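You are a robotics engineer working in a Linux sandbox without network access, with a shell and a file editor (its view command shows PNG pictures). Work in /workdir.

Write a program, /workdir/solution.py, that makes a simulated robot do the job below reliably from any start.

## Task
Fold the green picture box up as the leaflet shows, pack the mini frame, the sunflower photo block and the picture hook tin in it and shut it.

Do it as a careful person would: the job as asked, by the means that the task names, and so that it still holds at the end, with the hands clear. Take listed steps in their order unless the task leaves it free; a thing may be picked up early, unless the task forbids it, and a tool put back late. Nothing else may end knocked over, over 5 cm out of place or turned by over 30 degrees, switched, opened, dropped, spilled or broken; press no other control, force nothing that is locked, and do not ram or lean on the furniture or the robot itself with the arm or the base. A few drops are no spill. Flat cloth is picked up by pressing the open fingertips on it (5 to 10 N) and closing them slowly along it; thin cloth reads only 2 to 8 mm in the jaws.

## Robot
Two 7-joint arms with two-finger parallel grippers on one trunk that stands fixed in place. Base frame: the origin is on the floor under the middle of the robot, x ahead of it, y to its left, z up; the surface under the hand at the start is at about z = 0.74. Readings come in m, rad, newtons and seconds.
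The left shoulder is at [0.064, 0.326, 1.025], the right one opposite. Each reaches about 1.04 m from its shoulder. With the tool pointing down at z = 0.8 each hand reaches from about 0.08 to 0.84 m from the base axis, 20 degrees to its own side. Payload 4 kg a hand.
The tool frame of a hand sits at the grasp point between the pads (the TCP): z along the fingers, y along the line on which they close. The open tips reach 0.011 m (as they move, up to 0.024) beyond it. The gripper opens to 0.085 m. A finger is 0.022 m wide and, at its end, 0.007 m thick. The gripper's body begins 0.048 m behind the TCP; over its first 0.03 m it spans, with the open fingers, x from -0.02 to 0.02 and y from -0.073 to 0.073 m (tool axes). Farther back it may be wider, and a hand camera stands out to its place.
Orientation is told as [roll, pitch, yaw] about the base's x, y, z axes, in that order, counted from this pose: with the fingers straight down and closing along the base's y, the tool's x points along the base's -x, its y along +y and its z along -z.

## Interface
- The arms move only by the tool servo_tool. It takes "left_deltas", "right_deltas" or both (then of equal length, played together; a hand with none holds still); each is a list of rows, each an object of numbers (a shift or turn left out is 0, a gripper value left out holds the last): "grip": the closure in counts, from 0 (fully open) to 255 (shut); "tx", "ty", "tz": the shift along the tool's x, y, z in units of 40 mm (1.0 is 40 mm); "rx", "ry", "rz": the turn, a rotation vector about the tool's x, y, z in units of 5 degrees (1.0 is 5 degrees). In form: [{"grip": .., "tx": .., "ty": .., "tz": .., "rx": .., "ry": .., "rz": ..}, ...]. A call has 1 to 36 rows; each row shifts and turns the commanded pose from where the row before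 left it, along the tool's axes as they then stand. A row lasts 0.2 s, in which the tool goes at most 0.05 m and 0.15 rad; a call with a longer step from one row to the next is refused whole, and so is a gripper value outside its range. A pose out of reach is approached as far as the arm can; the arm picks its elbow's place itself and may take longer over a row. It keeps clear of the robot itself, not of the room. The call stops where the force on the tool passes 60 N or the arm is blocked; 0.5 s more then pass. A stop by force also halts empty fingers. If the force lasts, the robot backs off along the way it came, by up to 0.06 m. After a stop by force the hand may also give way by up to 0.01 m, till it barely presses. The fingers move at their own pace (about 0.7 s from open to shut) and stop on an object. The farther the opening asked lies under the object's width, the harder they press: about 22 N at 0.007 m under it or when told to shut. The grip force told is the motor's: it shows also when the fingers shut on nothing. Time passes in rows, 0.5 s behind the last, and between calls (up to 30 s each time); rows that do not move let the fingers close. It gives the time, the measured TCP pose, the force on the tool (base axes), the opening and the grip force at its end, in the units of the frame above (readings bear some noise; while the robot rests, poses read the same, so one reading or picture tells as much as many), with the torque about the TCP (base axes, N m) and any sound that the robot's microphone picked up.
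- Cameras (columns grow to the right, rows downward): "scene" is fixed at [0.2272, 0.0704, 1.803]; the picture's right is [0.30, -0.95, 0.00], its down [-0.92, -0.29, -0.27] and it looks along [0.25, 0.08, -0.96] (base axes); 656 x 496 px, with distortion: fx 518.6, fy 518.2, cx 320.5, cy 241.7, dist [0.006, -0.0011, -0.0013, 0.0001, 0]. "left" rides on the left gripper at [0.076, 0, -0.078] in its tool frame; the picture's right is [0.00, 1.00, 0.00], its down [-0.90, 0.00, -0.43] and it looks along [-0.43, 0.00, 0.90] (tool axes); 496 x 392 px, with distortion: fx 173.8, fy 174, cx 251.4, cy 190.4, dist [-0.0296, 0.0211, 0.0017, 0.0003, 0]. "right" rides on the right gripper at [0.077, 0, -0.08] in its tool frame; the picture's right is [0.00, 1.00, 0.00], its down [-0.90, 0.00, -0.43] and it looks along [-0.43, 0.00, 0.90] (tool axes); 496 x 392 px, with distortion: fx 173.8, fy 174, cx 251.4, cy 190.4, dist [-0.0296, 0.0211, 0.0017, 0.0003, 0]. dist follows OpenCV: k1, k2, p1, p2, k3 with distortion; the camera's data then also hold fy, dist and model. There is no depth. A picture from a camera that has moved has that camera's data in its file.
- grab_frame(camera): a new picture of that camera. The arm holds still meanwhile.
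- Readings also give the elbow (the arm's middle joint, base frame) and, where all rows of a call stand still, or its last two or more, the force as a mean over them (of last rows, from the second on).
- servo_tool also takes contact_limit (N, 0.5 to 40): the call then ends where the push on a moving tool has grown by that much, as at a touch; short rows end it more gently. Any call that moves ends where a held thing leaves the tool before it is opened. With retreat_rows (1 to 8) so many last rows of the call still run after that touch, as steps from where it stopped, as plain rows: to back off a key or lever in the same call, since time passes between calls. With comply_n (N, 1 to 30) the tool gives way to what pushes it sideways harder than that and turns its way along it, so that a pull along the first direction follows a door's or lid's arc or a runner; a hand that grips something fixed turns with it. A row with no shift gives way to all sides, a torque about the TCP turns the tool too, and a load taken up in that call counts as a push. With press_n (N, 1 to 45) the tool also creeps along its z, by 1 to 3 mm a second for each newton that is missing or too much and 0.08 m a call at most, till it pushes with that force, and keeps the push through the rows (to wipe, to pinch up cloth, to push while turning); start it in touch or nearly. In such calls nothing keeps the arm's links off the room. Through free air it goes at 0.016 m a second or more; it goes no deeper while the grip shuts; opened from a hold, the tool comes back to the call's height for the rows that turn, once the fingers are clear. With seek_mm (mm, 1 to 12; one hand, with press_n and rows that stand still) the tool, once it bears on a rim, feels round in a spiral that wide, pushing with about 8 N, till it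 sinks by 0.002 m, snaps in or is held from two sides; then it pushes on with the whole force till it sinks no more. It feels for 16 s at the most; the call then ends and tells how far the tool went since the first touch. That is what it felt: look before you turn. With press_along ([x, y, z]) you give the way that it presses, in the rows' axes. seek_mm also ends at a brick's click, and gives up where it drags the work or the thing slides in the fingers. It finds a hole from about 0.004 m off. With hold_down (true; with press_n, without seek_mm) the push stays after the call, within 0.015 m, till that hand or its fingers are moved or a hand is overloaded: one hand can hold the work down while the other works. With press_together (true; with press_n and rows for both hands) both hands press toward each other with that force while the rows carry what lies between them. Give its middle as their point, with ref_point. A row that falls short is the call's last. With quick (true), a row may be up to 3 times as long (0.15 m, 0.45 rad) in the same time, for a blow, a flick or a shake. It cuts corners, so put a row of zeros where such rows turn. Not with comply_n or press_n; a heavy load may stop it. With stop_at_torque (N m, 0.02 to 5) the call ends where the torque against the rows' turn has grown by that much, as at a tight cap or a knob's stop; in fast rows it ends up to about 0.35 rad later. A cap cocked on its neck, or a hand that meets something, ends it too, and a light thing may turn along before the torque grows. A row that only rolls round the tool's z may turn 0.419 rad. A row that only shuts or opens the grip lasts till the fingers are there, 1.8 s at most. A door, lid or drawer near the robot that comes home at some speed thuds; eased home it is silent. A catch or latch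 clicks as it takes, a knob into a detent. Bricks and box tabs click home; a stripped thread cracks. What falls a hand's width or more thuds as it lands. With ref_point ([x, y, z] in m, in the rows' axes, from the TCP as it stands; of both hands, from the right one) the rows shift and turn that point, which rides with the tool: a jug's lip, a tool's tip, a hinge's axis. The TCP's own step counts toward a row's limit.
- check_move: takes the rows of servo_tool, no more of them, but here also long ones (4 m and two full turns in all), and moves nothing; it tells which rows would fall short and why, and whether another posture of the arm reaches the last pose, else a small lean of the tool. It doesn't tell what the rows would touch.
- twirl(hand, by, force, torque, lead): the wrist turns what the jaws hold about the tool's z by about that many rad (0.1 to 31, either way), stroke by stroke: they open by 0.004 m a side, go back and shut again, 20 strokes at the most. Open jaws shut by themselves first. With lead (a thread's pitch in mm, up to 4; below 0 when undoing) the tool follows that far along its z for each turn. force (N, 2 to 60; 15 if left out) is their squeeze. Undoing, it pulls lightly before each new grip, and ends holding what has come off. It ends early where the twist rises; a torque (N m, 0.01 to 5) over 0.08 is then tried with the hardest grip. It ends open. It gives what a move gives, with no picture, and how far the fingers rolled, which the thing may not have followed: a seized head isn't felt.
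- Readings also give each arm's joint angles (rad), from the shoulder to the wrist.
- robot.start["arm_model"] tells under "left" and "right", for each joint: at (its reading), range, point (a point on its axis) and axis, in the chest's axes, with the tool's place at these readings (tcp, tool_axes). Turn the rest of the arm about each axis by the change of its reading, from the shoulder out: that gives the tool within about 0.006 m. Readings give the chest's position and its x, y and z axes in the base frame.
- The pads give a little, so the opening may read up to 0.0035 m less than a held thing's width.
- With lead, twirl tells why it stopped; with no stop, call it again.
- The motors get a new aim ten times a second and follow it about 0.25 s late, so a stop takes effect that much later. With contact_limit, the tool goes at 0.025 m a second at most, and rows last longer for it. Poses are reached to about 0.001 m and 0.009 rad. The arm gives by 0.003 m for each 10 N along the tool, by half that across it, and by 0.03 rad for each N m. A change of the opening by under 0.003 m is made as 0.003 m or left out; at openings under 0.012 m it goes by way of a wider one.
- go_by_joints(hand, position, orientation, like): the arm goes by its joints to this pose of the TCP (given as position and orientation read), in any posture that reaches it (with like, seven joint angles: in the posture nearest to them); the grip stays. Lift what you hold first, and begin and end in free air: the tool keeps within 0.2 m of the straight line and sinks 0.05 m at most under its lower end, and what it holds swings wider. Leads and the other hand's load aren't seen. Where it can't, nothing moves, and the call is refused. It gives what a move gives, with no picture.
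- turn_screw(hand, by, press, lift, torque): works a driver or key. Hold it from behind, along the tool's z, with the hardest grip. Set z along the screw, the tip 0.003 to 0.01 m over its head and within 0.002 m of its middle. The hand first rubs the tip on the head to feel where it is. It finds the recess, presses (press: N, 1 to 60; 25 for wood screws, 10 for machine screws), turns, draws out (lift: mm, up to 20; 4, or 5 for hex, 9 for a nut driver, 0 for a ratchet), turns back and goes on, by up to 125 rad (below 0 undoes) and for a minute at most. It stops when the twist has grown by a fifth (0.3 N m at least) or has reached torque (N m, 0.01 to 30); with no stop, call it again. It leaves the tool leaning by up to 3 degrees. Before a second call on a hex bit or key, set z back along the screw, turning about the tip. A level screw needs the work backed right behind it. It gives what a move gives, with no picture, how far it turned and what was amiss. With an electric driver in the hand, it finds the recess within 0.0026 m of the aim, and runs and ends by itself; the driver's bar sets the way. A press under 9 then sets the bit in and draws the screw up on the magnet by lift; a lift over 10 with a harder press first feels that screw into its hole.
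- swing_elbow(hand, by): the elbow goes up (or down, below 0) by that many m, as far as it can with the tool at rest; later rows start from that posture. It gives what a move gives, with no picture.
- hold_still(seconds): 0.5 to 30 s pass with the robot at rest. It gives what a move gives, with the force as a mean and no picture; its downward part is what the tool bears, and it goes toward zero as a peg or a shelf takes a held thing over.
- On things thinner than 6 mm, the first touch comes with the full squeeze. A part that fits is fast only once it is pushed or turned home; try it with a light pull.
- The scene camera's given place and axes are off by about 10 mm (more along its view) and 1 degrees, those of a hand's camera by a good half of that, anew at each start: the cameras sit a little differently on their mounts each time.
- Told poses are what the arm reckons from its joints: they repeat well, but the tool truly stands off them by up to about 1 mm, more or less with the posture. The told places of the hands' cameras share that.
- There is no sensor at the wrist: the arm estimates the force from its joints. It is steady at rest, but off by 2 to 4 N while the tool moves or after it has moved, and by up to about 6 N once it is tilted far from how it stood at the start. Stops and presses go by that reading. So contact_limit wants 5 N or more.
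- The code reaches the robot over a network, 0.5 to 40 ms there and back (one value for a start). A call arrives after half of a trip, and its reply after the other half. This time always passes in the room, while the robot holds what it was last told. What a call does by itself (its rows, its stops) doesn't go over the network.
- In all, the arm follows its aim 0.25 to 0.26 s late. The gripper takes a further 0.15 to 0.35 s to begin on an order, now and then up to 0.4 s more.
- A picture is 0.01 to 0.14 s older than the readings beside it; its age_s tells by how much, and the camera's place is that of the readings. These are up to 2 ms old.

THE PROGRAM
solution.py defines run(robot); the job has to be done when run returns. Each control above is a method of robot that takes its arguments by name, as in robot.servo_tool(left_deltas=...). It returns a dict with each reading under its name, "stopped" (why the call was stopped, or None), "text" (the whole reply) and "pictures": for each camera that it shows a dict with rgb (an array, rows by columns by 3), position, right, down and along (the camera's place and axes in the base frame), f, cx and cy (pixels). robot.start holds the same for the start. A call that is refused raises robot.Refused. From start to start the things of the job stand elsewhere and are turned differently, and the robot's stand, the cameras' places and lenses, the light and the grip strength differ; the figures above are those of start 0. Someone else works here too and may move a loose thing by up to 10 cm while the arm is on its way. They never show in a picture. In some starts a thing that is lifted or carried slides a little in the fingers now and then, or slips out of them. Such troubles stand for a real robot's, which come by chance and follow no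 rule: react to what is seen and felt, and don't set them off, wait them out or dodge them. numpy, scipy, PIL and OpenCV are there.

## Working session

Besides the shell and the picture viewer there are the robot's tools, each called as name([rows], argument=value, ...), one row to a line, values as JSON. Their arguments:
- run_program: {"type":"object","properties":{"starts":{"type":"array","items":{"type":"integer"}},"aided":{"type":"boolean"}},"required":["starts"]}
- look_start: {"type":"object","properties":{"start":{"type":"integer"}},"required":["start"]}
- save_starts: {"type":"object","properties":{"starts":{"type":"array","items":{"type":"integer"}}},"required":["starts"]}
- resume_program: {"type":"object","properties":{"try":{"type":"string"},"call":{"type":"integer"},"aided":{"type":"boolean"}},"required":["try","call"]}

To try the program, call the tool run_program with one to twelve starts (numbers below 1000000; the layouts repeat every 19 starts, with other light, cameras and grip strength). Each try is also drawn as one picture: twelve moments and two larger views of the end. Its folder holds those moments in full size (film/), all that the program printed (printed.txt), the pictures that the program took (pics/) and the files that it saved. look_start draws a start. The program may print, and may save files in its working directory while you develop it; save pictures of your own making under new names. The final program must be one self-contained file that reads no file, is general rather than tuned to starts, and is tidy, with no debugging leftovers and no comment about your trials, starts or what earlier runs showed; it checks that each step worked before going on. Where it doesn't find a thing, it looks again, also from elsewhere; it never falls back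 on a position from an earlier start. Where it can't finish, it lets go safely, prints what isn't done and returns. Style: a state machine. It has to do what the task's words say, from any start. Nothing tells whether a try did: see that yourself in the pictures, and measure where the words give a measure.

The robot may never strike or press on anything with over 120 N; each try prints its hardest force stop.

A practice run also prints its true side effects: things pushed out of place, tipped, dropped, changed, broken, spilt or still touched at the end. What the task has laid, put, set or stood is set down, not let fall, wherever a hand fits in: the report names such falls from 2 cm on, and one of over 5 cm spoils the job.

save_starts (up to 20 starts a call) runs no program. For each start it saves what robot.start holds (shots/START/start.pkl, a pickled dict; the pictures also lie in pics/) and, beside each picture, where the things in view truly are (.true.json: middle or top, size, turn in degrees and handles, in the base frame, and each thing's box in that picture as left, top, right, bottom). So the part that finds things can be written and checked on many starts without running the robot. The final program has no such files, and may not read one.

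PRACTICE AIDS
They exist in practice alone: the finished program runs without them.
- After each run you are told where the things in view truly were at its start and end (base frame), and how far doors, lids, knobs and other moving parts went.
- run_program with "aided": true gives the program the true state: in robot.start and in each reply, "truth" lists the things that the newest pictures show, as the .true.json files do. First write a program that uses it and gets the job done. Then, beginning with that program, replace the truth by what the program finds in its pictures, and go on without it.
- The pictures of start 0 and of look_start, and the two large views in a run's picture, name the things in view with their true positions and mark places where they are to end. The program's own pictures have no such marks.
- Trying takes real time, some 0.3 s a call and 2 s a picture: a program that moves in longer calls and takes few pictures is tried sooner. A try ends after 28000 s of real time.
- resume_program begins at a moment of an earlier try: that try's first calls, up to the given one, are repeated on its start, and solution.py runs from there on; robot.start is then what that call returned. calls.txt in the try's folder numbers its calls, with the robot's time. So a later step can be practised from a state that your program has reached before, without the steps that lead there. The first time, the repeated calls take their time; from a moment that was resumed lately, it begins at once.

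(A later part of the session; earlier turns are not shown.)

```bash
cd /workdir && ls && cat src/60_job.py
```

```text
__pycache__
dev
fin.sh
last.sh
mk.sh
pics
runs
shots
solution.py
src
start0
tmp


# ---------------------------------------------------------------- the job

class State(Enum):
    SURVEY = "find the flat box"
    NEAR_SIDE = "fold the near side up"
    PLACE_BLANK = "slide the box within reach of both hands"
    FAR_SIDE = "fold the far side up"
    BACK_EARS = "fold the back ears in"
    FRONT_EARS = "fold the front ears in"
    FRONT_WALL = "fold the front wall up"
    INNER_WALL = "roll the inner wall over and lock its tabs"
    PLACE_TRAY = "make room for the lid"
    NEAR_WING = "raise the back wall and fold the near wing in"
    FAR_WING = "fold the far wing in"
    FLAP = "fold the flap in"
    CHOOSE = "find the things to pack"
    PICK = "pick them up"
    PUT_IN = "lay them in the box"
    PLACE_BOX = "make room for shutting the box"
    SHUT = "shut the lid"
    DONE = "done"


class Job:
    """The state machine. Each state's method checks its own result and names the next state."""

    TRIES = 6
    ROLL = "front wall", "wall top", "inner wall"
    TABLE_MIDDLE = TABLE.child((0.55, 0.15, 0), np.eye(3))
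    VIEWPOINTS = ((LEFT, 0, 0.18, -15, 90), (LEFT, 0.08, 0.1, 0, 0), (LEFT, 0.18, 0.2, 0, -90),
                  (RIGHT, -0.14, 0.2, 5, -90), (RIGHT, -0.1, 0.1, 15, 0), (RIGHT, -0.12, 0.18, 15, 90))

    def __init__(self, robot):
        self.robot = robot
        self.arms = Arms(robot)
        self.sight = Sight(self.arms)
        self.hands = Hands(self.arms)
        self.folds = dict.fromkeys(PANELS, 0)
        self.room = None
        self.grasp = None
        self.packed = set()
        self.attempt = 0

    def run(self):
        state, visits = State.SURVEY, Counter()
        while state is not State.DONE:
            self.attempt = visits[state, len(self.packed)]
            visits[state, len(self.packed)] += 1
            if self.attempt == self.TRIES:
                return self.give_up(state)
            try:
                state = getattr(self, state.name.lower())()
            except (StepFailed, self.robot.Refused) as trouble:
                print(f"Could not {state.value}: {trouble}")
                state = self.recover(state, str(trouble))
        print("The box is folded, packed and shut.")

    def recover(self, state, trouble):
        """Lets go and names the state to go on with. A blocked left arm needs more room at the wall."""
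        position, axes = self.arms.pose(LEFT)
        self.let_go()
        if state is State.SHUT and re.search(r"left hand.*blocked", trouble):
            self.room.wall = min(self.room.wall - 0.02, (position - WRIST * axes[:, 2])[1] + 0.05)
            return State.PLACE_BOX
        return State.CHOOSE if state in (State.PICK, State.PUT_IN) else state

    def give_up(self, state):
        states = list(State)
        print("Not done: " + "; ".join(step.value for step in states[states.index(state):-1]) + ".")
        print("Not packed: " + (", ".join(name for name in THINGS if name not in self.packed) or "nothing") + ".")

    def let_go(self):
        """Opens both hands and lifts them off the work, the one that holds the box down last."""
        for hand in sorted(HANDS, key=lambda hand: hand == self.hands.holder):
            try:
                if hand == self.hands.holder:
                    self.hands.release()
                    continue
                if hand == RIGHT and self.holds_thing():
                    aim = self.arms.aims[hand]
                    drop = vec(0, 0, self.arms.spot(hand)[2] - TABLE_Z)
                    self.arms.go(hand, aim._replace(position=aim.position - drop), contact_limit=8)
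                self.arms.grip(hand, min(self.arms.gap(hand) + 0.025, OPEN))
                self.arms.rise(hand, np.clip(TABLE_Z + 0.3 - self.arms.spot(hand)[2], 0, 0.11))
            except (StepFailed, self.robot.Refused) as trouble:
                print(f"The {hand} hand did not come free: {trouble}")

    # ---- looking

    def locate(self, *creases):
        """Finds the box anew, and the angles of these creases. A tuple of creases shares one angle."""
        groups = [crease if isinstance(crease, tuple) else (crease,) for crease in creases]
        sagging = ("back wall",) if 10 < self.folds["back wall"] < 80 else ()
        sure = [name for name in PANELS if name not in carried_by(sum(groups, sagging))]
        views = self.sight.look(*CAMERAS)
        box, shown = search_box(views, self.hands.box, self.folds, 0.13, 24)
        if shown < 0.1:
            raise StepFailed("the box is not to be seen")
        box = self.hands.box = self.sight.fit(views, box, self.folds, sure)
        self.folds = measure_folds(views, box, self.folds, groups)
        return views

    def expect(self, name, least):
        if self.folds[name] < least:
            raise StepFailed(f"the {name} stands at {self.folds[name]} degrees only")

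    def find_things(self, views, names, known):
        """Notes in known where the named things lie. Tells which of them the views show."""
        found = []
        for name in names:
            place = name in known and find_thing(views, THINGS[name], known[name].origin, 0.11)
            place = place or find_thing(views, THINGS[name], TABLE.to_base((0.58, -0.02, 0)), 0.36)
            if place:
                known[name] = place
                found.append(name)
        return found

    # ---- common moves

    def park(self, hand, shift=0):
        """Takes the hand high up to its own side, elbow up. Each shift gives another point of view."""
        x, y = (0.38, 0.38) if hand == LEFT else (0.42, -0.22)
        self.arms.go_by_joints(hand, TABLE.aim((x + 0.09 * (shift % 3), y - 0.1 * (shift % 2), 0.32), down(-90), OPEN))

    def hold(self, hand, x, y, force, *creases):
        """Holds the box down at that place of its floor, with the box located under the hold."""
        for _ in range(3):
            self.hands.release()
            meant = self.hands.box
            self.hands.hold(hand, x, y, vec(*force) * 0.95 ** self.attempt)
            self.locate(*creases)
            if np.linalg.norm(self.hands.box.origin - meant.origin) < 0.012:
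                return
        raise StepFailed("the box does not stay in its place")

    def make_room(self, hand, work):
        """Slides the box to where that work is best done."""
        views = self.locate()
        self.find_things(views[::2], THINGS.keys() - self.packed, self.room.things)
        box = self.hands.box
        place = plan_place(self.robot, self.room, box, self.folds, work)
        if np.linalg.norm(place.origin - box.origin) > 0.005 or abs(place.yaw - box.yaw) > 1:
            self.hands.drag(hand, place)

    # ---- the tray

    def survey(self):
        for hand in (RIGHT, LEFT):
            self.park(hand, self.attempt)
        views = self.sight.look(*CAMERAS)
        blank, shown = search_box(views, self.TABLE_MIDDLE, {}, 0.28, 60)
        if shown < 0.2:
            raise StepFailed("the box is not to be seen")
        above = TABLE.child((min(blank.origin[0] - 0.03, 0.53), blank.origin[1], 0), np.eye(3))
        for hand, y, z, lean, azimuth in self.VIEWPOINTS:
            self.arms.travel(hand, above.aim((0, y, z), rot_x(lean) @ down(azimuth), OPEN), 0.1)
            views += self.sight.look(hand)
        blank = self.hands.box = self.sight.fit(views, blank, {}, calibrate=True)
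        self.locate()
        if np.linalg.norm(self.hands.box.origin - blank.origin) > 0.012:
            raise StepFailed("the box was moved meanwhile")
        views, things = self.sight.balance(views, blank), {}
        self.find_things(views[:3:2], THINGS, things)
        self.room = Room(views, blank, things)
        return State.NEAR_SIDE

    def side(self, side):
        name = f"{SIDE_NAME[side]} side"
        self.hold(RIGHT, 0.04 if side < 0 else -0.018, -0.03, (5 * side, 0, -42), name)
        if self.folds[name] < 12:
            self.hands.pry_side(side, 14 + self.attempt)
        self.hands.fold_side(side)
        self.locate(name)
        self.expect(name, 74)

    def near_side(self):
        self.side(-1)
        return State.PLACE_BLANK

    def place_blank(self):
        self.hands.release()
        self.hands.stand_by(RIGHT)
        self.make_room(LEFT, tray_work)
        return State.FAR_SIDE

    def far_side(self):
        self.hands.stand_by(LEFT)
        self.side(1)
        return State.BACK_EARS

    def ears(self, hand, end, limit, least):
        for side in (1, -1):
            name = f"{SIDE_NAME[side]} {end} ear"
            for further in (0, 4, 8):
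                if self.folds[name] < least:
                    self.hands.fold_ear(hand, side, limit + further)
                    self.hands.stand_by(hand)
                    self.folds[name] = 88
                    self.locate(f"{SIDE_NAME[side]} side", name)
            self.expect(name, least - 8)

    def back_ears(self):
        if not self.hands.holder:
            self.hands.stand_by(LEFT)
            self.hold(RIGHT, 0, -0.03, (0, 0, -42))
        self.ears(LEFT, "back", 163, 84)
        return State.FRONT_EARS

    def hold_from_behind(self):
        if self.hands.holder != LEFT:
            self.hands.release()
            self.hands.stand_by(RIGHT)
            self.arms.raise_elbow(LEFT)
            self.hold(LEFT, 0, 0.05, (0, 0, -42), *self.ROLL)

    def front_ears(self):
        self.hold_from_behind()
        self.ears(RIGHT, "front", 154, 76)
        return State.FRONT_WALL

    def front_wall(self):
        self.hold_from_behind()
        self.hands.fold_front(6 + self.attempt)
        self.locate("front wall")
        self.expect("front wall", 28)
        return State.INNER_WALL

    def inner_wall(self):
        self.hold_from_behind()
        if self.folds["wall top"] + self.folds["inner wall"] < 60:
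            self.hands.roll_front()
        self.hands.clamp_front()
        if not 0.007 < self.arms.gap(RIGHT) < 0.013:
            raise StepFailed("the inner wall does not lie against the front wall")
        self.hands.release()
        self.hands.press_tabs_home()
        for hand in HANDS:
            self.hands.stand_by(hand)
        self.folds.update(dict.fromkeys(("near side", "far side", "near front ear", "far front ear"), 90))
        self.locate(self.ROLL)
        self.expect("front wall", 74)
        if not self.arms.clicked and self.attempt < 2:
            raise StepFailed("the tabs did not click")
        self.folds.update(dict.fromkeys(self.ROLL, 90))
        return State.PLACE_TRAY

    def place_tray(self):
        self.make_room(RIGHT, lid_work)
        return State.NEAR_WING

    # ---- the lid

    def lid_rest(self):
        return self.folds["back wall"], self.folds["back wall"] + self.folds["lid"]

    def hold_tray(self, name):
        if not self.hands.holder:
            self.arms.travel(LEFT, self.hands.over_lid(-90), 0.3)
            self.hold(RIGHT, 0, -0.01, (0, 0, -30), ("back wall", "lid"), "lid", name)

    def check_lid(self, name, angle):
        self.arms.travel(LEFT, self.hands.over_lid(90 if name == "flap" else -90), 0.3)
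        self.folds.update({"back wall": 34, "lid": 34, name: angle})
        self.locate(("back wall", "lid"), "lid", name)

    def wing(self, side):
        name = f"{SIDE_NAME[side]} wing"
        self.hold_tray(name)
        if self.folds[name] < 48:
            self.hands.take_wing(side, *self.lid_rest(), 7 + self.attempt)
            if side < 0:
                self.hands.raise_back_wall(side)
            self.hands.bend_wing(side)
        for gap in (0.013, 0.012, 0.009):
            if self.folds[name] < 87:
                self.hands.squeeze_wing(side, gap)
                self.check_lid(name, 92)
        self.expect(name, 80)

    def near_wing(self):
        self.wing(-1)
        return State.FAR_WING

    def far_wing(self):
        self.wing(1)
        return State.FLAP

    def flap(self):
        self.hold_tray("flap")
        self.hands.bend_flap(*self.lid_rest())
        self.check_lid("flap", 55)
        self.expect("flap", 30)
        self.hands.release()
        self.hands.stand_by(RIGHT)
        self.park(LEFT)
        return State.CHOOSE

    # ---- packing

    def choose(self):
        """Finds the things that are still to pack, and takes one inside the box first."""
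        self.arms.rise(RIGHT, max(TABLE_Z + 0.2 - self.arms.spot(RIGHT)[2], 0))
        self.park(RIGHT, self.attempt)
        found = self.find_things(self.locate(), [name for name in THINGS if name not in self.packed], self.room.things)
        if not found:
            raise StepFailed("none of them is to be seen")
        box = self.hands.box
        grasps = [plan_grasp(self.arms.models[RIGHT], self.room, box, name) for name in found]
        self.grasp = min(grasps, key=lambda grasp: round(grasp.cost) - self.lies_in_box(grasp.name))
        return State.PICK

    def lies_in_box(self, name):
        return oblong_distance(self.hands.box, (SIDE_X, WALL_Y), self.room.things[name].origin) < -0.02

    def hover(self, name, lift):
        """Brings the hand that high over the thing and finds it anew. Tells whether it has stayed."""
        meant = self.room.things[name]
        self.arms.go(RIGHT, grasp_aim(meant, self.grasp, lift, 0.03))
        if not self.find_things(self.sight.look(RIGHT), [name], self.room.things):
            raise StepFailed(f"the {name} is no longer there")
        place = self.room.things[name]
        if THINGS[name].round:
            place.axes = meant.axes
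        return np.linalg.norm(place.origin - meant.origin) < 0.01 and abs(wrap(place.yaw - meant.yaw)) < 10

    def pick(self):
        arms, name = self.arms, self.grasp.name
        for _ in range(4):
            self.grasp = plan_grasp(arms.models[RIGHT], self.room, self.hands.box, name)
            arms.travel(RIGHT, grasp_aim(self.room.things[name], self.grasp, 0.07, 0.03), 0.15)
            stayed, place = self.hover(name, 0.06), self.room.things[name]
            if stayed and self.hover(name, 0.02):
                break
        else:
            raise StepFailed(f"the {name} does not stay in its place")
        if arms.go(RIGHT, *(grasp_aim(place, self.grasp, lift, 0.02) for lift in (0.02, 0)), contact_limit=10):
            raise StepFailed(f"a finger met something beside the {name}")
        arms.grip(RIGHT, self.grasp.width - SQUEEZE)
        self.expect_held()
        return State.PUT_IN

    def holds_thing(self):
        gap = self.arms.gap(RIGHT)
        return self.grasp and abs(gap - self.grasp.width) < 0.005 and gap > self.arms.aims[RIGHT].gap + 0.002

    def expect_held(self):
        if not self.holds_thing():
            raise StepFailed(f"the {self.grasp.name} is not in the jaws")

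    def put_in(self):
        arms, grasp = self.arms, self.grasp

        def at(lift):
            return berth_aim(arms.models[RIGHT], self.hands.box, grasp, lift)

        arms.travel(RIGHT, at(0.068), 0.07)
        self.expect_held()
        self.locate()
        arms.go(RIGHT, at(0.068), at(0.02))
        self.expect_held()
        arms.go(RIGHT, at(-0.001), contact_limit=10)
        self.expect_held()
        arms.grip(RIGHT, min(grasp.width + 0.008, OPEN))
        arms.travel(RIGHT, self.hands.box.aim((0, -0.05, 0.1), rot_x(20) @ down(90), OPEN), 0.08)
        self.room.things[grasp.name] = self.hands.box.child((*THINGS[grasp.name].berth, 0), np.eye(3))
        seen = self.find_things(self.sight.look(RIGHT), self.packed | {grasp.name}, self.room.things)
        self.packed = set(filter(self.lies_in_box, seen))
        if grasp.name not in self.packed:
            raise StepFailed(f"the {grasp.name} is not to be seen in the box")
        return State.PLACE_BOX if len(self.packed) == len(THINGS) else State.CHOOSE

    # ---- shutting

    def place_box(self):
        self.hands.stand_by(RIGHT)
        self.make_room(RIGHT, Hands.shut_lid)
        return State.SHUT

    def shut(self):
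        self.locate()
        self.hands.shut_lid()
        ajar = dict(self.folds)
        self.folds.update(dict.fromkeys(carried_by(["back wall"]), 90))
        if not lid_is_shut(self.locate(), self.hands.box):
            self.folds = ajar
            raise StepFailed("the lid does not stay down")
        for hand in HANDS:
            self.arms.rise(hand, 0.08)
        return State.DONE


def run(robot):
    Job(robot).run()
```

```bash
cd /workdir && cat src/32_things.py src/55_plan.py; ls runs | tail -15; ls runs/*064* | head -40
```

```text
# ---------------------------------------------------------------- the things to pack

# A berth is the thing's place in the box. A sketch of its top is painted patch over patch, in
# mm from its middle: an oblong as (half width, lowest y, highest y), a disc as (radius, middle).
Thing = namedtuple("Thing", "width length round berth least_likeness sketch")
THING_HEIGHT = 0.016
THINGS = {
    "mini frame": Thing(0.054, 0.076, False, (-0.038, 0.04), 0.76, (
        ((27, -38, 38), (80, 72, 75)), ((19, -30, 30), (140, 115, 127)),
        ((19, -13, 30), (175, 160, 152)), ((19, 4, 30), (222, 210, 212)))),
    "sunflower photo block": Thing(0.052, 0.072, False, (0.037, 0.04), 0.7, (
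        ((26, -36, 36), (175, 138, 105)), ((24, -34, 34), (122, 116, 68)), ((24, 0, 34), (185, 186, 200)),
        ((16, (-3, 4)), (222, 178, 80)), ((7, (-3, 4)), (132, 96, 58)))),
    "picture hook tin": Thing(0.051, 0.051, True, (0, -0.032), 0.7, (
        ((25.5, (0, 0)), (95, 105, 122)), ((22, (0, 0)), (247, 230, 218)), ((14, -3, 12), (209, 198, 193)))),
}


def paint(thing, yaw, cell):
    """The thing's sketch on a grid along the base's x and y, and which cells it covers."""
    half = int(thing.length * 0.62 / cell)
    x, y = 1000 * cell * np.mgrid[-half:half + 1, -half:half + 1]
    x, y = x * cos(yaw) + y * sin(yaw), y * cos(yaw) - x * sin(yaw)
    picture, covers = np.zeros((*x.shape, 3)) + thing.sketch[0][1], []
    for (size, *where), colour in thing.sketch:
        if len(where) == 1:
            depth = size - np.hypot(x - where[0][0], y - where[0][1])
        else:
            depth = np.min([size - abs(x), y - where[0], where[1] - y], axis=0)
        covers.append(np.clip(0.5 + depth / 2.5, 0, 1))
        picture += covers[-1][..., None] * (colour - picture)
    return picture, np.float32(covers[0])


def contrasts(colours):
    """Brightness, redness and yellowness, on a scale that the light does not change."""
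    red, green, blue = np.log(np.moveaxis(colours, -1, 0) + 20)
    return np.float32([(red + green + blue) / 2, 2 * (red - green), red / 2 + green / 2 - blue])


def match_thing(view, thing, middle, reach, cell, yaws):
    """Where near the middle the view is most like the thing's top, and how like (1 at most)."""
    x, y = cell * np.mgrid[-(reach // cell):reach // cell + 1, -(reach // cell):reach // cell + 1]
    grid = middle + np.stack([x, y, 0 * x], axis=-1)
    colours = view.colours_at(grid + vec(0, 0, THING_HEIGHT))
    unseen = np.float32(np.isnan(colours[..., 0]))
    layers = contrasts(cv2.GaussianBlur(np.nan_to_num(colours), (0, 0), 0.001 / cell))
    found = []
    for yaw in yaws:
        picture, weights = paint(thing, yaw, cell)
        weights /= weights.sum()
        sketch = contrasts(picture)
        sketch -= np.sum(sketch * weights, axis=(1, 2), keepdims=True)
        overlap = sum(cv2.filter2D(layer, -1, part * weights) for layer, part in zip(layers, sketch))
        variance = (cv2.filter2D(np.sum(layers ** 2, axis=0), -1, weights)
                    - sum(cv2.filter2D(layer, -1, weights) ** 2 for layer in layers))
        expected = np.sum(sketch ** 2 * weights)
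        faded = np.clip(variance / expected, 0.25, 1)
        likeness = 2 * np.sqrt(faded) * overlap / (variance + faded * expected)
        likeness *= cv2.filter2D(unseen, -1, weights) < 0.01
        found.append((Frame(grid.reshape(-1, 3)[likeness.argmax()], rot_z(yaw)), likeness.max()))
    return max(found, key=lambda entry: entry[1])


def find_thing(views, thing, middle, reach):
    """The frame under the thing, with x across its width; None if no view shows it there.

    Right at the middle, where the thing is expected, a weaker likeness will do.
    """
    found = []
    for view in views:
        place, _ = match_thing(view, thing, middle, reach + 0.05, 0.003, range(0, 360, 90 if thing.round else 15))
        found.append(match_thing(view, thing, place.origin, 0.06, 0.001, place.yaw + np.arange(-10, 11, 2)))
    place, likeness = max(found, key=lambda entry: entry[1])
    allowance = 0.14 * (np.linalg.norm(place.origin - middle) < 0.012)
    return place if likeness + allowance > thing.least_likeness else None


# ---------------------------------------------------------------- planning

class Rehearsal(Arms):
    """Arms that move nothing and only note their aims."""

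    def __init__(self, robot):
        super().__init__(robot)
        self.noted = {hand: [] for hand in HANDS}

    def move(self, ways, **_):
        for hand, way in ways.items():
            self.noted[hand] += way
            self.aims[hand] = self.noted[hand][-1]

    def travel(self, hand, aim, height):
        self.go(hand, aim)

    def pose(self, hand):
        return self.aims[hand][:2] if hand in self.aims else super().pose(hand)

    def gap(self, hand):
        return CARD

    def call(self, tool, **arguments):
        pass


def tray_work(hands):
    hands.pry_side(1, 0)
    hands.fold_side(1)
    for hand, side in product(HANDS, SIDE_NAME):
        hands.fold_ear(hand, side, 160)
    hands.fold_front(0)
    hands.roll_front()
    hands.clamp_front()
    hands.press_tabs_home()


def lid_work(hands):
    hands.drag(RIGHT, hands.box)
    for side, rest in ((-1, 0), (1, 34)):
        hands.take_wing(side, rest, 2 * rest, 0)
        hands.bend_wing(side)
        hands.squeeze_wing(side, 0.02)
    hands.bend_flap(34, 68)


def worst(strains):
    """A cost that grows steeply as the greatest strain along the last axis nears 1."""
    return np.maximum(np.max(strains, axis=-1), 0) ** 4


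def plan_place(robot, room, box, folds, work):
    """The place for the box at which the arms have most room for that work."""
    arms = Rehearsal(robot)
    work(Hands(arms, box))
    steps = np.array(list(product(np.arange(-10, 9) * 0.012, np.arange(-14, 6) * 0.015, range(-42, 22, 3))))
    steps = steps[np.abs(box.yaw + steps[:, 2]) < 24]

    def turned(vectors, share=1.0):
        return vectors @ Rotation.from_euler("z", -share * steps[:, 2:], degrees=True).as_matrix()

    def placed(points, share=1.0):
        return box.origin + turned(points - box.origin, share) + share * steps[:, None] * (1, 1, 0)

    frames = panel_frames(box, folds)
    card = np.vstack([frames[name].to_base(np.vstack([HULLS[name][0], RIMS[name][0][::4]])) for name in PANELS])
    card = card[card[:, 2] < TABLE_Z + 0.03]
    outside = [name for name, place in room.things.items() if oblong_distance(box, (SIDE_X, WALL_Y), place.origin) > 0]
    costs = 0.3 * np.linalg.norm(steps / (1, 1, 400), axis=1) + 0.03 * steps.any(axis=1)
    costs += worst((room.edge + 0.035 - placed(frames["floor"].to_base(HULLS["floor"][0]))[..., 0]) / 0.045)
    for share, margin in ((0.25, 0.012), (0.5, 0.012), (0.75, 0.012), (1, 0.035)):
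        on_its_way = placed(card, share)
        costs += worst(1 - room.to_others(on_its_way) / margin)
        costs += worst(1 - room.to_things(on_its_way, outside) / margin)
    for hand, aims in arms.noted.items():
        positions, axes = (np.array([aim[part] for aim in aims[::2]]) for part in (0, 1))
        tips = np.array([aim.position + finger * (aim.gap / 2 + FINGER) * aim.axes[:, 1]
                         for aim in aims for finger in (-1, 1) if aim.position[2] < TABLE_Z + 0.065])
        positions, directions = placed(positions), turned(axes[..., 2])
        costs += worst(arms.models[hand].strain(positions, directions))
        costs += worst((arms.models[hand].leftmost(positions, directions) + 0.11 - room.wall) / 0.055)
        costs += worst(1.2 - room.to_others(placed(tips[::3])) / 0.05)
    x, y, yaw = steps[costs.argmin()]
    return Frame(box.origin + (x, y, 0), box.axes @ rot_z(yaw))


# turn is about the upright, lean about the line on which the jaws close, slant across it.
Grasp = namedtuple("Grasp", "cost name width turn lean slant")
SQUEEZE = 0.009


def grasp_aim(frame, grasp, lift=0.0, loose=0.0):
    """The hand at the thing that lies on that frame."""
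    z = 0.004 + HALF_FINGER_WIDTH * abs(sin(grasp.lean)) + grasp.width / 2 * abs(sin(grasp.slant))
    axes = rot_z(grasp.turn) @ rot_x(grasp.slant) @ rot_y(grasp.lean) @ down(0)
    return frame.aim((0, 0, z + lift), axes, grasp.width)._replace(gap=min(grasp.width + loose, OPEN))


def berth_aim(model, box, grasp, lift=0.0):
    """The hand with the thing over its berth, the way round that is easier to reach."""
    thing = THINGS[grasp.name]
    yaws = (90 - grasp.turn, 270 - grasp.turn) if thing.round else (0, 180)
    aims = [grasp_aim(box.child((*thing.berth, CARD), rot_z(yaw)), grasp._replace(slant=0), lift, -SQUEEZE)
            for yaw in yaws]
    return min(aims, key=lambda aim: model.stretch(aim) - 0.001 * aim.axes[1, 0])


def plan_grasp(model, room, box, name):
    """The right hand's best grasp of the thing."""
    thing, place, others = THINGS[name], room.things[name], [other for other in room.things if other != name]
    body = np.array([(0, 0.073, -0.06), (0, -0.073, -0.06), (0.085, 0, -0.08), (-0.04, 0, -0.1)])
    grasps = []
    for turn, lean, slant in product(range(0, 360, 15 if thing.round else 90), range(-36, 13, 6), range(-8, 9, 4)):
        width = thing.width if turn % 180 else thing.length
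        grasp = Grasp(0, name, width, turn, lean, slant)
        aim, berth = grasp_aim(place, grasp, loose=0.02), berth_aim(model, box, grasp)
        tool = Frame(aim.position, aim.axes)
        tips, knuckles = (tool.to_base([(x, y * (aim.gap / 2 + out), z) for x in (-0.011, 0.011) for y in (-1, 1)])
                          for out, z in ((FINGER, 0.015), (0.018, -0.03)))
        twist = model.attitude(aim)[-1] - model.heading(aim)
        cost = (abs(lean) / 200 + abs(slant) / 40 + (width - thing.width) * 30 + worst([abs(twist) / 40 - 3.2])
                + worst(model.strain(vec(aim.position, berth.position), vec(aim.axes, berth.axes)[..., 2]))
                + worst(1 - room.to_things(tips, others) / 0.012)
                + worst(1 - np.abs(oblong_distance(box, (SIDE_X, EAR_Y), np.vstack([tips, knuckles]))) / 0.015)
                + min(worst(1 - room.to_others(tool.to_base(body)) / 0.05), 2))
        grasps.append(grasp._replace(cost=cost))
    return min(grasps)
063_start127
063_start128
063_start129
064_start126
064_start1996
064_start1997
064_start2000
064_start2002
064_start2003
064_start2004
064_start2007
064_start2008
064_start2009
064_start2010
064_start2012
runs/064_start126:
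calls.txt
film
film.png
pics
printed.txt
solution.py

runs/064_start1996:
calls.txt
film
film.png
pics
printed.txt
solution.py

runs/064_start1997:
calls.txt
film
film.png
pics
printed.txt
solution.py

runs/064_start2000:
calls.txt
film
film.png
pics
printed.txt
solution.py

runs/064_start2002:
calls.txt
film
film.png
pics
printed.txt
solution.py
```

```bash
cd /workdir && cat src/10_base.py; cat dev/replay.py dev/lib.py
```

```text
"""Fold the green picture box, pack the three things in it and shut it."""
import re
from collections import Counter, namedtuple
from enum import Enum
from itertools import product

import cv2
import numpy as np
from scipy.optimize import least_squares
from scipy.spatial.transform import Rotation

LEFT, RIGHT = "left", "right"
HANDS = (LEFT, RIGHT)
CAMERAS = ("scene", LEFT, RIGHT)
TABLE_Z = 0.74

# The box's frame lies on the table under the middle of its floor: x runs from the near side
# to the far side, y from the front wall to the back wall. Lengths in m, angles in degrees.
CARD = 0.003
SIDE_X = 0.0965
WALL_Y = 0.1015
EAR_Y = 0.0982
WALL = 0.053
EAR = 0.06
WALL_TOP = 0.007
INNER_WALL = 0.051
LID = 0.193
WING_X = 0.092
WING = 0.045
WING_END = 0.177
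FLAP = 0.045

OPEN = 0.085
FINGER = 0.007
HALF_FINGER_WIDTH = 0.011
TOOL_DOWN = np.diag([-1.0, 1.0, -1.0])
JOINT_STIFFNESS = np.array([750.0, 640.0, 800.0, 950.0, 700.0, 700.0, 700.0])
LONGEST_LEAD, LONGEST_CREEP = 0.031, 0.043
UPPER_ARM, FOREARM, WRIST = 0.4208, 0.3143, 0.3095


# ---------------------------------------------------------------- geometry

def vec(*values):
    return np.array(values, float)


def sin(angle):
    return np.sin(np.radians(angle))


def cos(angle):
    return np.cos(np.radians(angle))


def rot_x(a):
    return np.array([[1, 0, 0], [0, cos(a), -sin(a)], [0, sin(a), cos(a)]])


def rot_y(a):
    return np.array([[cos(a), 0, sin(a)], [0, 1, 0], [-sin(a), 0, cos(a)]])


def rot_z(a):
    return np.array([[cos(a), -sin(a), 0], [sin(a), cos(a), 0], [0, 0, 1]])


def ramp(value, start, end):
    """0 before start, 1 behind end, linear between."""
    return float(np.clip((value - start) / (end - start), 0, 1))


def wrap(angle, period=360):
    return (angle + period / 2) % period - period / 2


def down(azimuth):
    """Tool axes with the fingers straight down and the hand camera toward that azimuth."""
    return rot_z(azimuth - 180) @ TOOL_DOWN


def tip_reach(gap):
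    """How far the fingertips stand beyond the TCP at this opening."""
    return np.sqrt(0.0575 ** 2 - (min(max(gap, 0), OPEN) / 2 - 0.0057) ** 2) - 0.033


# A TCP pose in the base frame, with the opening and the force that the tips are to exert.
Aim = namedtuple("Aim", "position axes gap force")


class Frame:
    """A place and three axes in the base frame."""

    def __init__(self, origin, axes):
        self.origin, self.axes = vec(*origin), axes

    @property
    def yaw(self):
        return np.degrees(np.arctan2(self.axes[1, 0], self.axes[0, 0]))

    def to_base(self, points):
        return self.origin + np.asarray(points, float) @ self.axes.T

    def to_local(self, points):
        return (np.asarray(points, float) - self.origin) @ self.axes

    def child(self, point, turn):
        """The frame that lies at a point of this one, turned by that matrix."""
        return Frame(self.to_base(point), self.axes @ turn)

    def aim(self, point, axes, gap=0.0, spot=(0, 0, 0), force=(0, 0, 0)):
        """The aim that puts a spot of the hand (tool axes, from between the tips) at the point."""
        axes = self.axes @ axes
        position = self.to_base(point) - axes @ (vec(*spot) + vec(0, 0, tip_reach(gap)))
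        return Aim(position, axes, gap, self.axes @ vec(*force))


TABLE = Frame((0, 0, TABLE_Z), np.eye(3))


class StepFailed(Exception):
    """A step did not come out as it should."""


# ---------------------------------------------------------------- arms

class ArmModel:
    """Kinematics of one arm, and how it gives under a load."""

    def __init__(self, model, chest):
        self.zero = np.array(model["at"])
        self.low, self.high = np.array(model["range"]).T
        self.points = np.array(model["point"]) + chest
        axes = np.array(model["axis"])
        self.joint_axes = axes / np.linalg.norm(axes, axis=1, keepdims=True)
        self.tcp = np.array(model["tcp"]) + chest
        self.tool_axes = np.array(model["tool_axes"]).T

    def forward(self, joints):
        """The TCP's position, its axes and its Jacobian."""
        turn, shift = np.eye(3), np.zeros(3)
        points, axes = [], []
        steps = Rotation.from_rotvec(self.joint_axes * (joints - self.zero)[:, None]).as_matrix()
        for axis, point, step in zip(self.joint_axes, self.points, steps):
            points.append(turn @ point + shift)
            axes.append(turn @ axis)
            shift = shift + turn @ (point - step @ point)
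            turn = turn @ step
        tcp = turn @ self.tcp + shift
        jacobian = np.vstack([np.cross(axes, tcp - np.array(points)).T, np.array(axes).T])
        return tcp, turn @ self.tool_axes, jacobian

    def stretch(self, aim):
        """How far the wrist is from the shoulder at this aim."""
        return np.linalg.norm(aim.position - WRIST * aim.axes[:, 2] - self.points[1])

    def within_reach(self, aim):
        """The aim, drawn toward the shoulder at its own height if the arm would fall short."""
        reach = aim.position - WRIST * aim.axes[:, 2] - self.points[1]
        share = min(np.sqrt(0.72 ** 2 - reach[2] ** 2) / np.hypot(*reach[:2]), 1)
        return aim._replace(position=aim.position - (1 - share) * reach * (1, 1, 0))

    def strain(self, positions, directions):
        """How near the arm is to its limits (0: at ease, 1: at one) with the tool there."""
        reach = positions - WRIST * directions - self.points[1]
        stretch = np.linalg.norm(reach, axis=-1)
        reach /= stretch[..., None]
        along = np.clip((stretch ** 2 + FOREARM ** 2 - UPPER_ARM ** 2) / (2 * stretch * FOREARM), -1, 1)
        outward = np.sum(reach * directions, axis=-1)
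        upward = (directions[..., 2] - reach[..., 2] * outward) / np.sqrt(1 - reach[..., 2] ** 2)
        bend = np.arccos(np.clip(along * outward - np.sqrt(1 - along ** 2) * upward, -1, 1))
        return np.max([(stretch - 0.685) / 0.05, (0.3 - stretch) / 0.055, (bend - 1.7) / 0.4], axis=0)

    def leftmost(self, positions, directions):
        """How far to the left the arm reaches with the tool there. A bent elbow stands out beyond the wrist."""
        reach = positions - WRIST * directions - self.points[1]
        return self.points[1][1] + reach[..., 1] * np.maximum(0.47 / np.linalg.norm(reach, axis=-1), 1)

    def heading(self, aim):
        """The azimuth from the shoulder to the wrist."""
        x, y, _ = aim.position - WRIST * aim.axes[:, 2] - self.points[1]
        return np.degrees(np.arctan2(y, x))

    def attitude(self, aim):
        """The aim's lean, as a rotation vector, and its azimuth, within the wrist's range."""
        pivot = np.cross((0, 0, -1), aim.axes[:, 2])
        lean = pivot / max(np.linalg.norm(pivot), 1e-9) * np.arccos(np.clip(-aim.axes[2, 2], -1, 1))
        x, y, _ = Rotation.from_rotvec(-lean).apply(aim.axes[:, 0])
        heading = self.heading(aim)
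        return np.r_[lean, heading + wrap(np.degrees(np.arctan2(y, x)) - heading)]

    def posture(self, aim):
        """Joint angles that reach the aim with the elbow up."""
        reach = aim.position - self.points[0]
        heading = np.arctan2(reach[1], reach[0]) * self.joint_axes[0][2]
        weights = vec(1, 1, 1, 0.3, 0.3, 0.3)
        found = []
        for wrist in (-2.0, 0.0, 2.0):
            joints = vec(heading, 0.5, 0, 1.6, 0, 1.0, wrist)
            for _ in range(40):
                tcp, axes, jacobian = self.forward(joints)
                turn = Rotation.from_matrix(aim.axes @ axes.T).as_rotvec()
                error = weights * np.r_[aim.position - tcp, turn]
                jacobian = weights[:, None] * jacobian
                jacobian[:, 2] = 0
                step = jacobian.T @ np.linalg.solve(jacobian @ jacobian.T + 1e-4 * np.eye(6), error)
                joints = np.clip(joints + step / max(1, np.abs(step).max() / 0.4), self.low, self.high)
            found.append((np.linalg.norm(error), tuple(joints)))
        return np.array(min(found)[1])

    def compliance(self, joints):
        """The fingertips' shift for each newton on them (a 3 by 3 matrix)."""
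        _, axes, jacobian = self.forward(joints)
        at_tips = jacobian[:3] + np.cross(jacobian[3:].T, axes[:, 2] * 0.018).T
        return at_tips / JOINT_STIFFNESS @ at_tips.T


def fill_in(start, way, step, turn):
    """The way from the start on, cut into aims that lie one row apart."""
    aims = []
    for end in way:
        twist = Rotation.from_matrix(start.axes.T @ end.axes).as_rotvec()
        rows = int(np.ceil(max(np.linalg.norm(end.position - start.position) / step,
                               np.linalg.norm(twist) / np.radians(turn),
                               np.linalg.norm(end.force - start.force) / 8.0, 0.5)))
        for part in np.arange(1, rows + 1) / rows:
            aims.append(Aim(start.position + part * (end.position - start.position),
                            start.axes @ Rotation.from_rotvec(part * twist).as_matrix(),
                            end.gap, start.force + part * (end.force - start.force)))
        start = end
    return aims


class Arms:
    """Moves the two hands through aims and keeps the newest readings."""

    def __init__(self, robot):
        self.robot = robot
        self.reading = robot.start
        chest = np.array(robot.start["chest position"])
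        self.models = {hand: ArmModel(robot.start["arm_model"][hand], chest) for hand in HANDS}
        self.aims, self.commanded = {}, {}
        self.clicked = False
        for hand in HANDS:
            self.resync(hand, self.gap(hand))

    def pose(self, hand):
        axes = Rotation.from_euler("xyz", self.reading[hand + "_orientation"]).as_matrix()
        return np.array(self.reading[hand + "_position"]), axes @ TOOL_DOWN

    def gap(self, hand):
        return self.reading[hand + "_finger_gap"]

    def joints(self, hand):
        return np.array(self.reading[hand + "_joint angles"])

    def spot(self, hand, spot=(0, 0, 0)):
        """Where a spot of the hand (tool axes, from between the tips) is."""
        position, axes = self.pose(hand)
        return position + axes @ (vec(*spot) + vec(0, 0, tip_reach(self.gap(hand))))

    def push(self, hand):
        """The force that the hand exerts."""
        return -np.array(self.reading[hand + "_force"])

    def resync(self, hand, gap=None):
        """Takes the measured pose as the commanded one, as after a stop."""
        self.commanded[hand] = self.pose(hand)
        gap = self.aims[hand].gap if gap is None else gap
        self.aims[hand] = Aim(*self.commanded[hand], gap, np.zeros(3))

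    def call(self, tool, **arguments):
        self.reading = getattr(self.robot, tool)(**arguments)
        self.clicked |= bool(re.search(r"heard:.*click", self.reading["text"]))
        return self.reading

    def picture(self, camera):
        return self.robot.grab_frame(camera=camera)["pictures"][camera]

    def _rows(self, hand, aims):
        give = self.models[hand].compliance(self.joints(hand))
        position, axes = self.commanded[hand]
        rows = []
        for aim in aims:
            lead = give @ aim.force
            goal = aim.position + lead / max(1, np.linalg.norm(lead) / LONGEST_LEAD)
            shift = axes.T @ (goal - position) / 0.04
            turn = Rotation.from_matrix(axes.T @ aim.axes).as_rotvec(degrees=True) / 5
            grip = np.clip(255 * (1 - aim.gap / OPEN), 0, 255)
            values = map(float, (*shift, *turn, grip))
            rows.append(dict(zip(("tx", "ty", "tz", "rx", "ry", "rz", "grip"), values)))
            position, axes = goal, aim.axes
        return rows, (position, axes)

    def move(self, ways, step=0.035, turn=7.5, **options):
        """Plays each hand's way of aims. Tells whether a contact_limit ended it early."""
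        while any(ways.values()):
            paths = {hand: fill_in(self.aims[hand], way, step, turn) for hand, way in ways.items() if way}
            length = min(36, max(map(len, paths.values())))
            arguments, ends = dict(options), {}
            for hand, path in paths.items():
                aims = (path + path[-1:] * length)[:length]
                arguments[hand + "_deltas"], commanded = self._rows(hand, aims)
                ends[hand] = aims[-1], commanded
            reply = self.call("servo_tool", **arguments)
            stopped = reply["stopped"]
            short = [hand for hand in paths if hand + " hand out of reach" in reply["text"]]
            for hand in paths:
                self.aims[hand], self.commanded[hand] = ends[hand]
                if stopped or hand in short:
                    self.resync(hand)
            for hand in short:
                if np.linalg.norm(self.pose(hand)[0] - ends[hand][0].position) > 0.01:
                    raise StepFailed(f"the {hand} hand does not reach")
            if stopped and "left the tool" in stopped:
                length = int(re.search(r"row (\d+)", stopped).group(1)) - 1
            elif stopped and "contact_limit" in options:
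                return True
            elif stopped:
                raise StepFailed(stopped)
            ways = {hand: path[length:] for hand, path in paths.items()}
        return False

    def go(self, hand, *way, **options):
        return self.move({hand: way}, **options)

    def grip(self, hand, gap, aim=None):
        """Sets the opening, at the given aim or where the hand is."""
        self.go(hand, *[(aim or self.aims[hand])._replace(gap=gap)] * 4)

    def rise(self, hand, by):
        """Lifts the hand into free air, where the measured pose tells the commanded one."""
        aim = self.aims[hand]._replace(force=np.zeros(3))
        self.go(hand, aim, self.models[hand].within_reach(aim._replace(position=aim.position + vec(0, 0, by))))
        self.resync(hand)

    def travel(self, hand, aim, height):
        """Goes to the aim with the tips at least that high over the table on the way."""
        start = self.aims[hand]._replace(force=np.zeros(3))
        ends = [np.r_[np.maximum(end.position, (-9, -9, TABLE_Z + height + tip_reach(0))),
                      self.models[hand].attitude(end)] for end in (start, aim)]
        legs = 1 + int(abs(ends[1][-1] - ends[0][-1]) / 30)
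        across = [aim._replace(position=pose[:3], axes=Rotation.from_rotvec(pose[3:6]).as_matrix() @ down(pose[6]))
                  for pose in np.linspace(*ends, legs + 1)[1:]]
        self.go(hand, start._replace(position=ends[0][:3]), *across, *fill_in(across[-1], [aim], 0.018, 7.5))

    def bear_down(self, hand, aim):
        """Comes down on the aim, builds up its force and keeps it."""
        idle = self.push(hand)
        part = aim.force * min(1, 20 / np.linalg.norm(aim.force))
        self.go(hand, aim._replace(force=np.zeros(3)), aim._replace(force=part), step=0.005)
        part = part + np.clip(part - (self.push(hand) - idle), -6, 6)
        give = self.models[hand].compliance(self.joints(hand))
        along = give @ part / np.linalg.norm(give @ part)
        self.go(hand, aim._replace(force=part))
        force = aim.force * min(1, LONGEST_CREEP / np.linalg.norm(give @ aim.force))
        self.go(hand, *[self.aims[hand]] * 3, press_n=float(force @ along), hold_down=True,
                press_along=(aim.axes.T @ along).tolist())

    def let_up(self, hand, by):
        """Ends bear_down, backing off the way it pressed, and lifts the hand."""
        aim = self.aims[hand]
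        excess = np.linalg.norm(self.push(hand)) * 1.3 / np.linalg.norm(aim.force)
        self.go(hand, aim._replace(force=aim.force * (1 - excess)))
        self.resync(hand)
        self.rise(hand, by)

    def wait(self, seconds):
        self.call("hold_still", seconds=seconds)

    def raise_elbow(self, hand):
        self.call("swing_elbow", hand=hand, by=0.15)
        self.resync(hand)

    def go_by_joints(self, hand, aim):
        """Goes to the aim and ends with the elbow up."""
        orientation = Rotation.from_matrix(aim.axes @ TOOL_DOWN.T).as_euler("xyz")
        reply = self.call("go_by_joints", hand=hand, position=aim.position.tolist(),
                          orientation=orientation.tolist(),
                          like=self.models[hand].posture(aim).tolist())
        self.resync(hand)
        if reply["stopped"]:
            raise StepFailed(reply["stopped"])

exec(open('dev/lib.py').read())
def pictures(d):
    out=[]
    for f in sorted(glob.glob(d+'/pics/*.png')):
        n,cam=os.path.basename(f)[:-4].split('_')
        if int(n): p=json.load(open(f[:-4]+'.json')); p['rgb']=cv2.imread(f)[...,::-1]; out.append((int(n),cam,p))
    return out
def survey(d):
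    P=pictures(d); S=Sight(None); V=[S.view(c,p) for n,c,p in P[:9]]
    b,_=search_box(V[:3],Job.TABLE_MIDDLE,{},.28,60); b=S.fit(V,b,{},calibrate=True); V=S.balance(V,b)
    return P,S,V,b
import glob,pickle,sys,time,json
exec(compile(''.join(open(f).read() for f in sorted(glob.glob('/workdir/src/[0-8]*.py'))),'/workdir/tmp/all.py','exec'))
open('/workdir/tmp/all.py','w').write(''.join(open(f).read() for f in sorted(glob.glob('/workdir/src/[0-8]*.py'))))
np.set_printoptions(precision=2,suppress=True,linewidth=200)
POSES=pickle.load(open('/workdir/tmp/poses.pkl','rb'))
def overlay(v,box,folds,k=2,clear=False):
    im=cv2.resize(v.picture['rgb'],None,fx=k,fy=k,interpolation=cv2.INTER_CUBIC); fr=panel_frames(box,folds)
    for n in PANELS:
        r=visible_rim(v,fr,n)
        for p,c in zip(v.project(fr[n].to_base(r.points)),r.clear):
            if np.abs(p).max()<2000 and (c or not clear): cv2.circle(im,tuple(int(x) for x in np.round((p+.5)*k-.5)),1,(255,0,0) if c else (255,255,0),-1)
    return im
def save(ims,cols,f='/workdir/tmp/a.png'):
    h=max(i.shape[0] for i in ims); w=max(i.shape[1] for i in ims); W=np.zeros((h*((len(ims)+cols-1)//cols),w*cols,3),np.uint8)
    for j,i in enumerate(ims): W[j//cols*h:j//cols*h+i.shape[0],j%cols*w:j%cols*w+i.shape[1]]=np.nan_to_num(i if i.ndim==3 else i[...,None]).clip(0,255)
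    cv2.imwrite(f,W[...,::-1])
import os
def calibrated(d,n=9):
    P=pickle.load(open(d+'/pics.pkl','rb')); S=Sight(None); f='/workdir/tmp/cal_'+os.path.basename(d)+'.pkl'
    if not os.path.exists(f):
        V=[S.view(p[1],p[3]) for p in P[:n]]
        b,sc=S.search(V[:3],TABLE.child((0.55,0.15,0),np.eye(3)),{},0.28,60); b,_=S.fit(V,b,{},(16,8,4,2),True)
        pickle.dump((S.mounts,b.origin,b.axes),open(f,'wb'))
    S.mounts,o,a=pickle.load(open(f,'rb'))
    S.balance([S.view(p[1],p[3]) for p in P[:n]],Frame(o,a))
    return S,Frame(o,a),[S.view(p[1],p[3]) for p in P],P
```

```bash
cd /workdir && cat runs/064_start2010/printed.txt; wc -l runs/064_start2010/calls.txt; sed -n 235,400p runs/064_start2010/calls.txt | cut -c1-220; ls runs/064_start2010/pics/*.png | wc -l
```

```text
Could not lay them in the box: the mini frame is not in the jaws
Could not pick them up: the sunflower photo block is no longer there
Could not find the things to pack: none of them is to be seen
Could not find the things to pack: none of them is to be seen
Could not find the things to pack: none of them is to be seen
Could not find the things to pack: none of them is to be seen
Could not find the things to pack: none of them is to be seen
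Could not find the things to pack: none of them is to be seen
Not done: find the things to pack; pick them up; lay them in the box; make room for shutting the box; shut the lid.
Not packed: mini frame.
370 runs/064_start2010/calls.txt
235 588.9 s grab_frame
236 589.0 s grab_frame
237 589.0 s grab_frame
238 592.6 s servo_tool
239 593.7 s servo_tool
240 594.7 s servo_tool
241 598.8 s servo_tool
242 608.2 s go_by_joints
243 609.7 s servo_tool
244 613.6 s go_by_joints
245 613.6 s grab_frame
246 613.7 s grab_frame
247 613.7 s grab_frame
248 621.3 s servo_tool
249 622.0 s servo_tool
250 622.1 s grab_frame
251 623.4 s servo_tool
252 623.4 s grab_frame
253 625.8 s servo_tool
254 627.7 s servo_tool
255 631.8 s servo_tool
256 634.9 s servo_tool
257 637.0 s servo_tool
258 638.0 s servo_tool
259 639.7 s servo_tool
260 641.2 s servo_tool
261 642.2 s servo_tool
262 648.4 s go_by_joints
263 648.4 s grab_frame
264 648.5 s grab_frame
265 648.5 s grab_frame
266 664.1 s servo_tool
267 664.8 s servo_tool
268 664.9 s grab_frame
269 666.2 s servo_tool
270 666.3 s grab_frame
271 669.2 s servo_tool
272 670.1 s servo_tool
273 671.5 s servo_tool
274 673.0 s servo_tool
275 674.1 s servo_tool
276 684.0 s go_by_joints
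277 684.0 s grab_frame
278 684.1 s grab_frame
279 684.1 s grab_frame
280 699.7 s servo_tool
281 700.4 s servo_tool
282 700.5 s grab_frame
283 701.8 s servo_tool
284 701.8 s grab_frame
285 704.3 s servo_tool
286 706.2 s servo_tool
287 710.1 s servo_tool
288 710.2 s grab_frame
289 710.2 s grab_frame
290 710.3 s grab_frame
291 712.1 s servo_tool
292 713.7 s servo_tool
293 715.5 s servo_tool
294 717.6 s servo_tool
295 717.7 s grab_frame
296 719.3 s servo_tool
297 726.7 s go_by_joints
298 726.8 s grab_frame
299 726.8 s grab_frame
300 726.9 s grab_frame
301 735.6 s servo_tool
302 736.3 s servo_tool
303 736.4 s grab_frame
304 737.5 s servo_tool
305 737.5 s grab_frame
306 739.6 s servo_tool
307 741.5 s servo_tool
308 747.5 s servo_tool
309 747.5 s grab_frame
310 747.6 s grab_frame
311 747.6 s grab_frame
312 749.5 s servo_tool
313 750.8 s servo_tool
314 752.5 s servo_tool
315 754.3 s servo_tool
316 754.3 s grab_frame
317 756.3 s servo_tool
318 763.4 s go_by_joints
319 763.4 s grab_frame
320 763.5 s grab_frame
321 763.5 s grab_frame
322 770.3 s servo_tool
323 771.3 s servo_tool
324 772.6 s servo_tool
325 773.5 s servo_tool
326 774.5 s servo_tool
327 776.2 s go_by_joints
328 776.2 s grab_frame
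329 776.3 s grab_frame
330 776.3 s grab_frame
331 783.1 s servo_tool
332 784.0 s servo_tool
333 785.3 s servo_tool
334 786.3 s servo_tool
335 787.2 s servo_tool
336 789.2 s go_by_joints
337 789.2 s grab_frame
338 789.3 s grab_frame
339 789.3 s grab_frame
340 795.8 s servo_tool
341 796.7 s servo_tool
342 798.0 s servo_tool
343 799.0 s servo_tool
344 799.9 s servo_tool
345 802.4 s go_by_joints
346 802.5 s grab_frame
347 802.5 s grab_frame
348 802.6 s grab_frame
349 808.6 s servo_tool
350 809.5 s servo_tool
351 810.9 s servo_tool
352 811.8 s servo_tool
353 812.7 s servo_tool
354 814.5 s go_by_joints
355 814.5 s grab_frame
356 814.5 s grab_frame
357 814.6 s grab_frame
358 820.9 s servo_tool
359 821.8 s servo_tool
360 823.2 s servo_tool
361 824.1 s servo_tool
362 825.0 s servo_tool
363 826.6 s go_by_joints
364 826.6 s grab_frame
365 826.7 s grab_frame
366 826.7 s grab_frame
367 834.3 s servo_tool
368 835.2 s servo_tool
369 836.5 s servo_tool
370 837.5 s servo_tool
112
```

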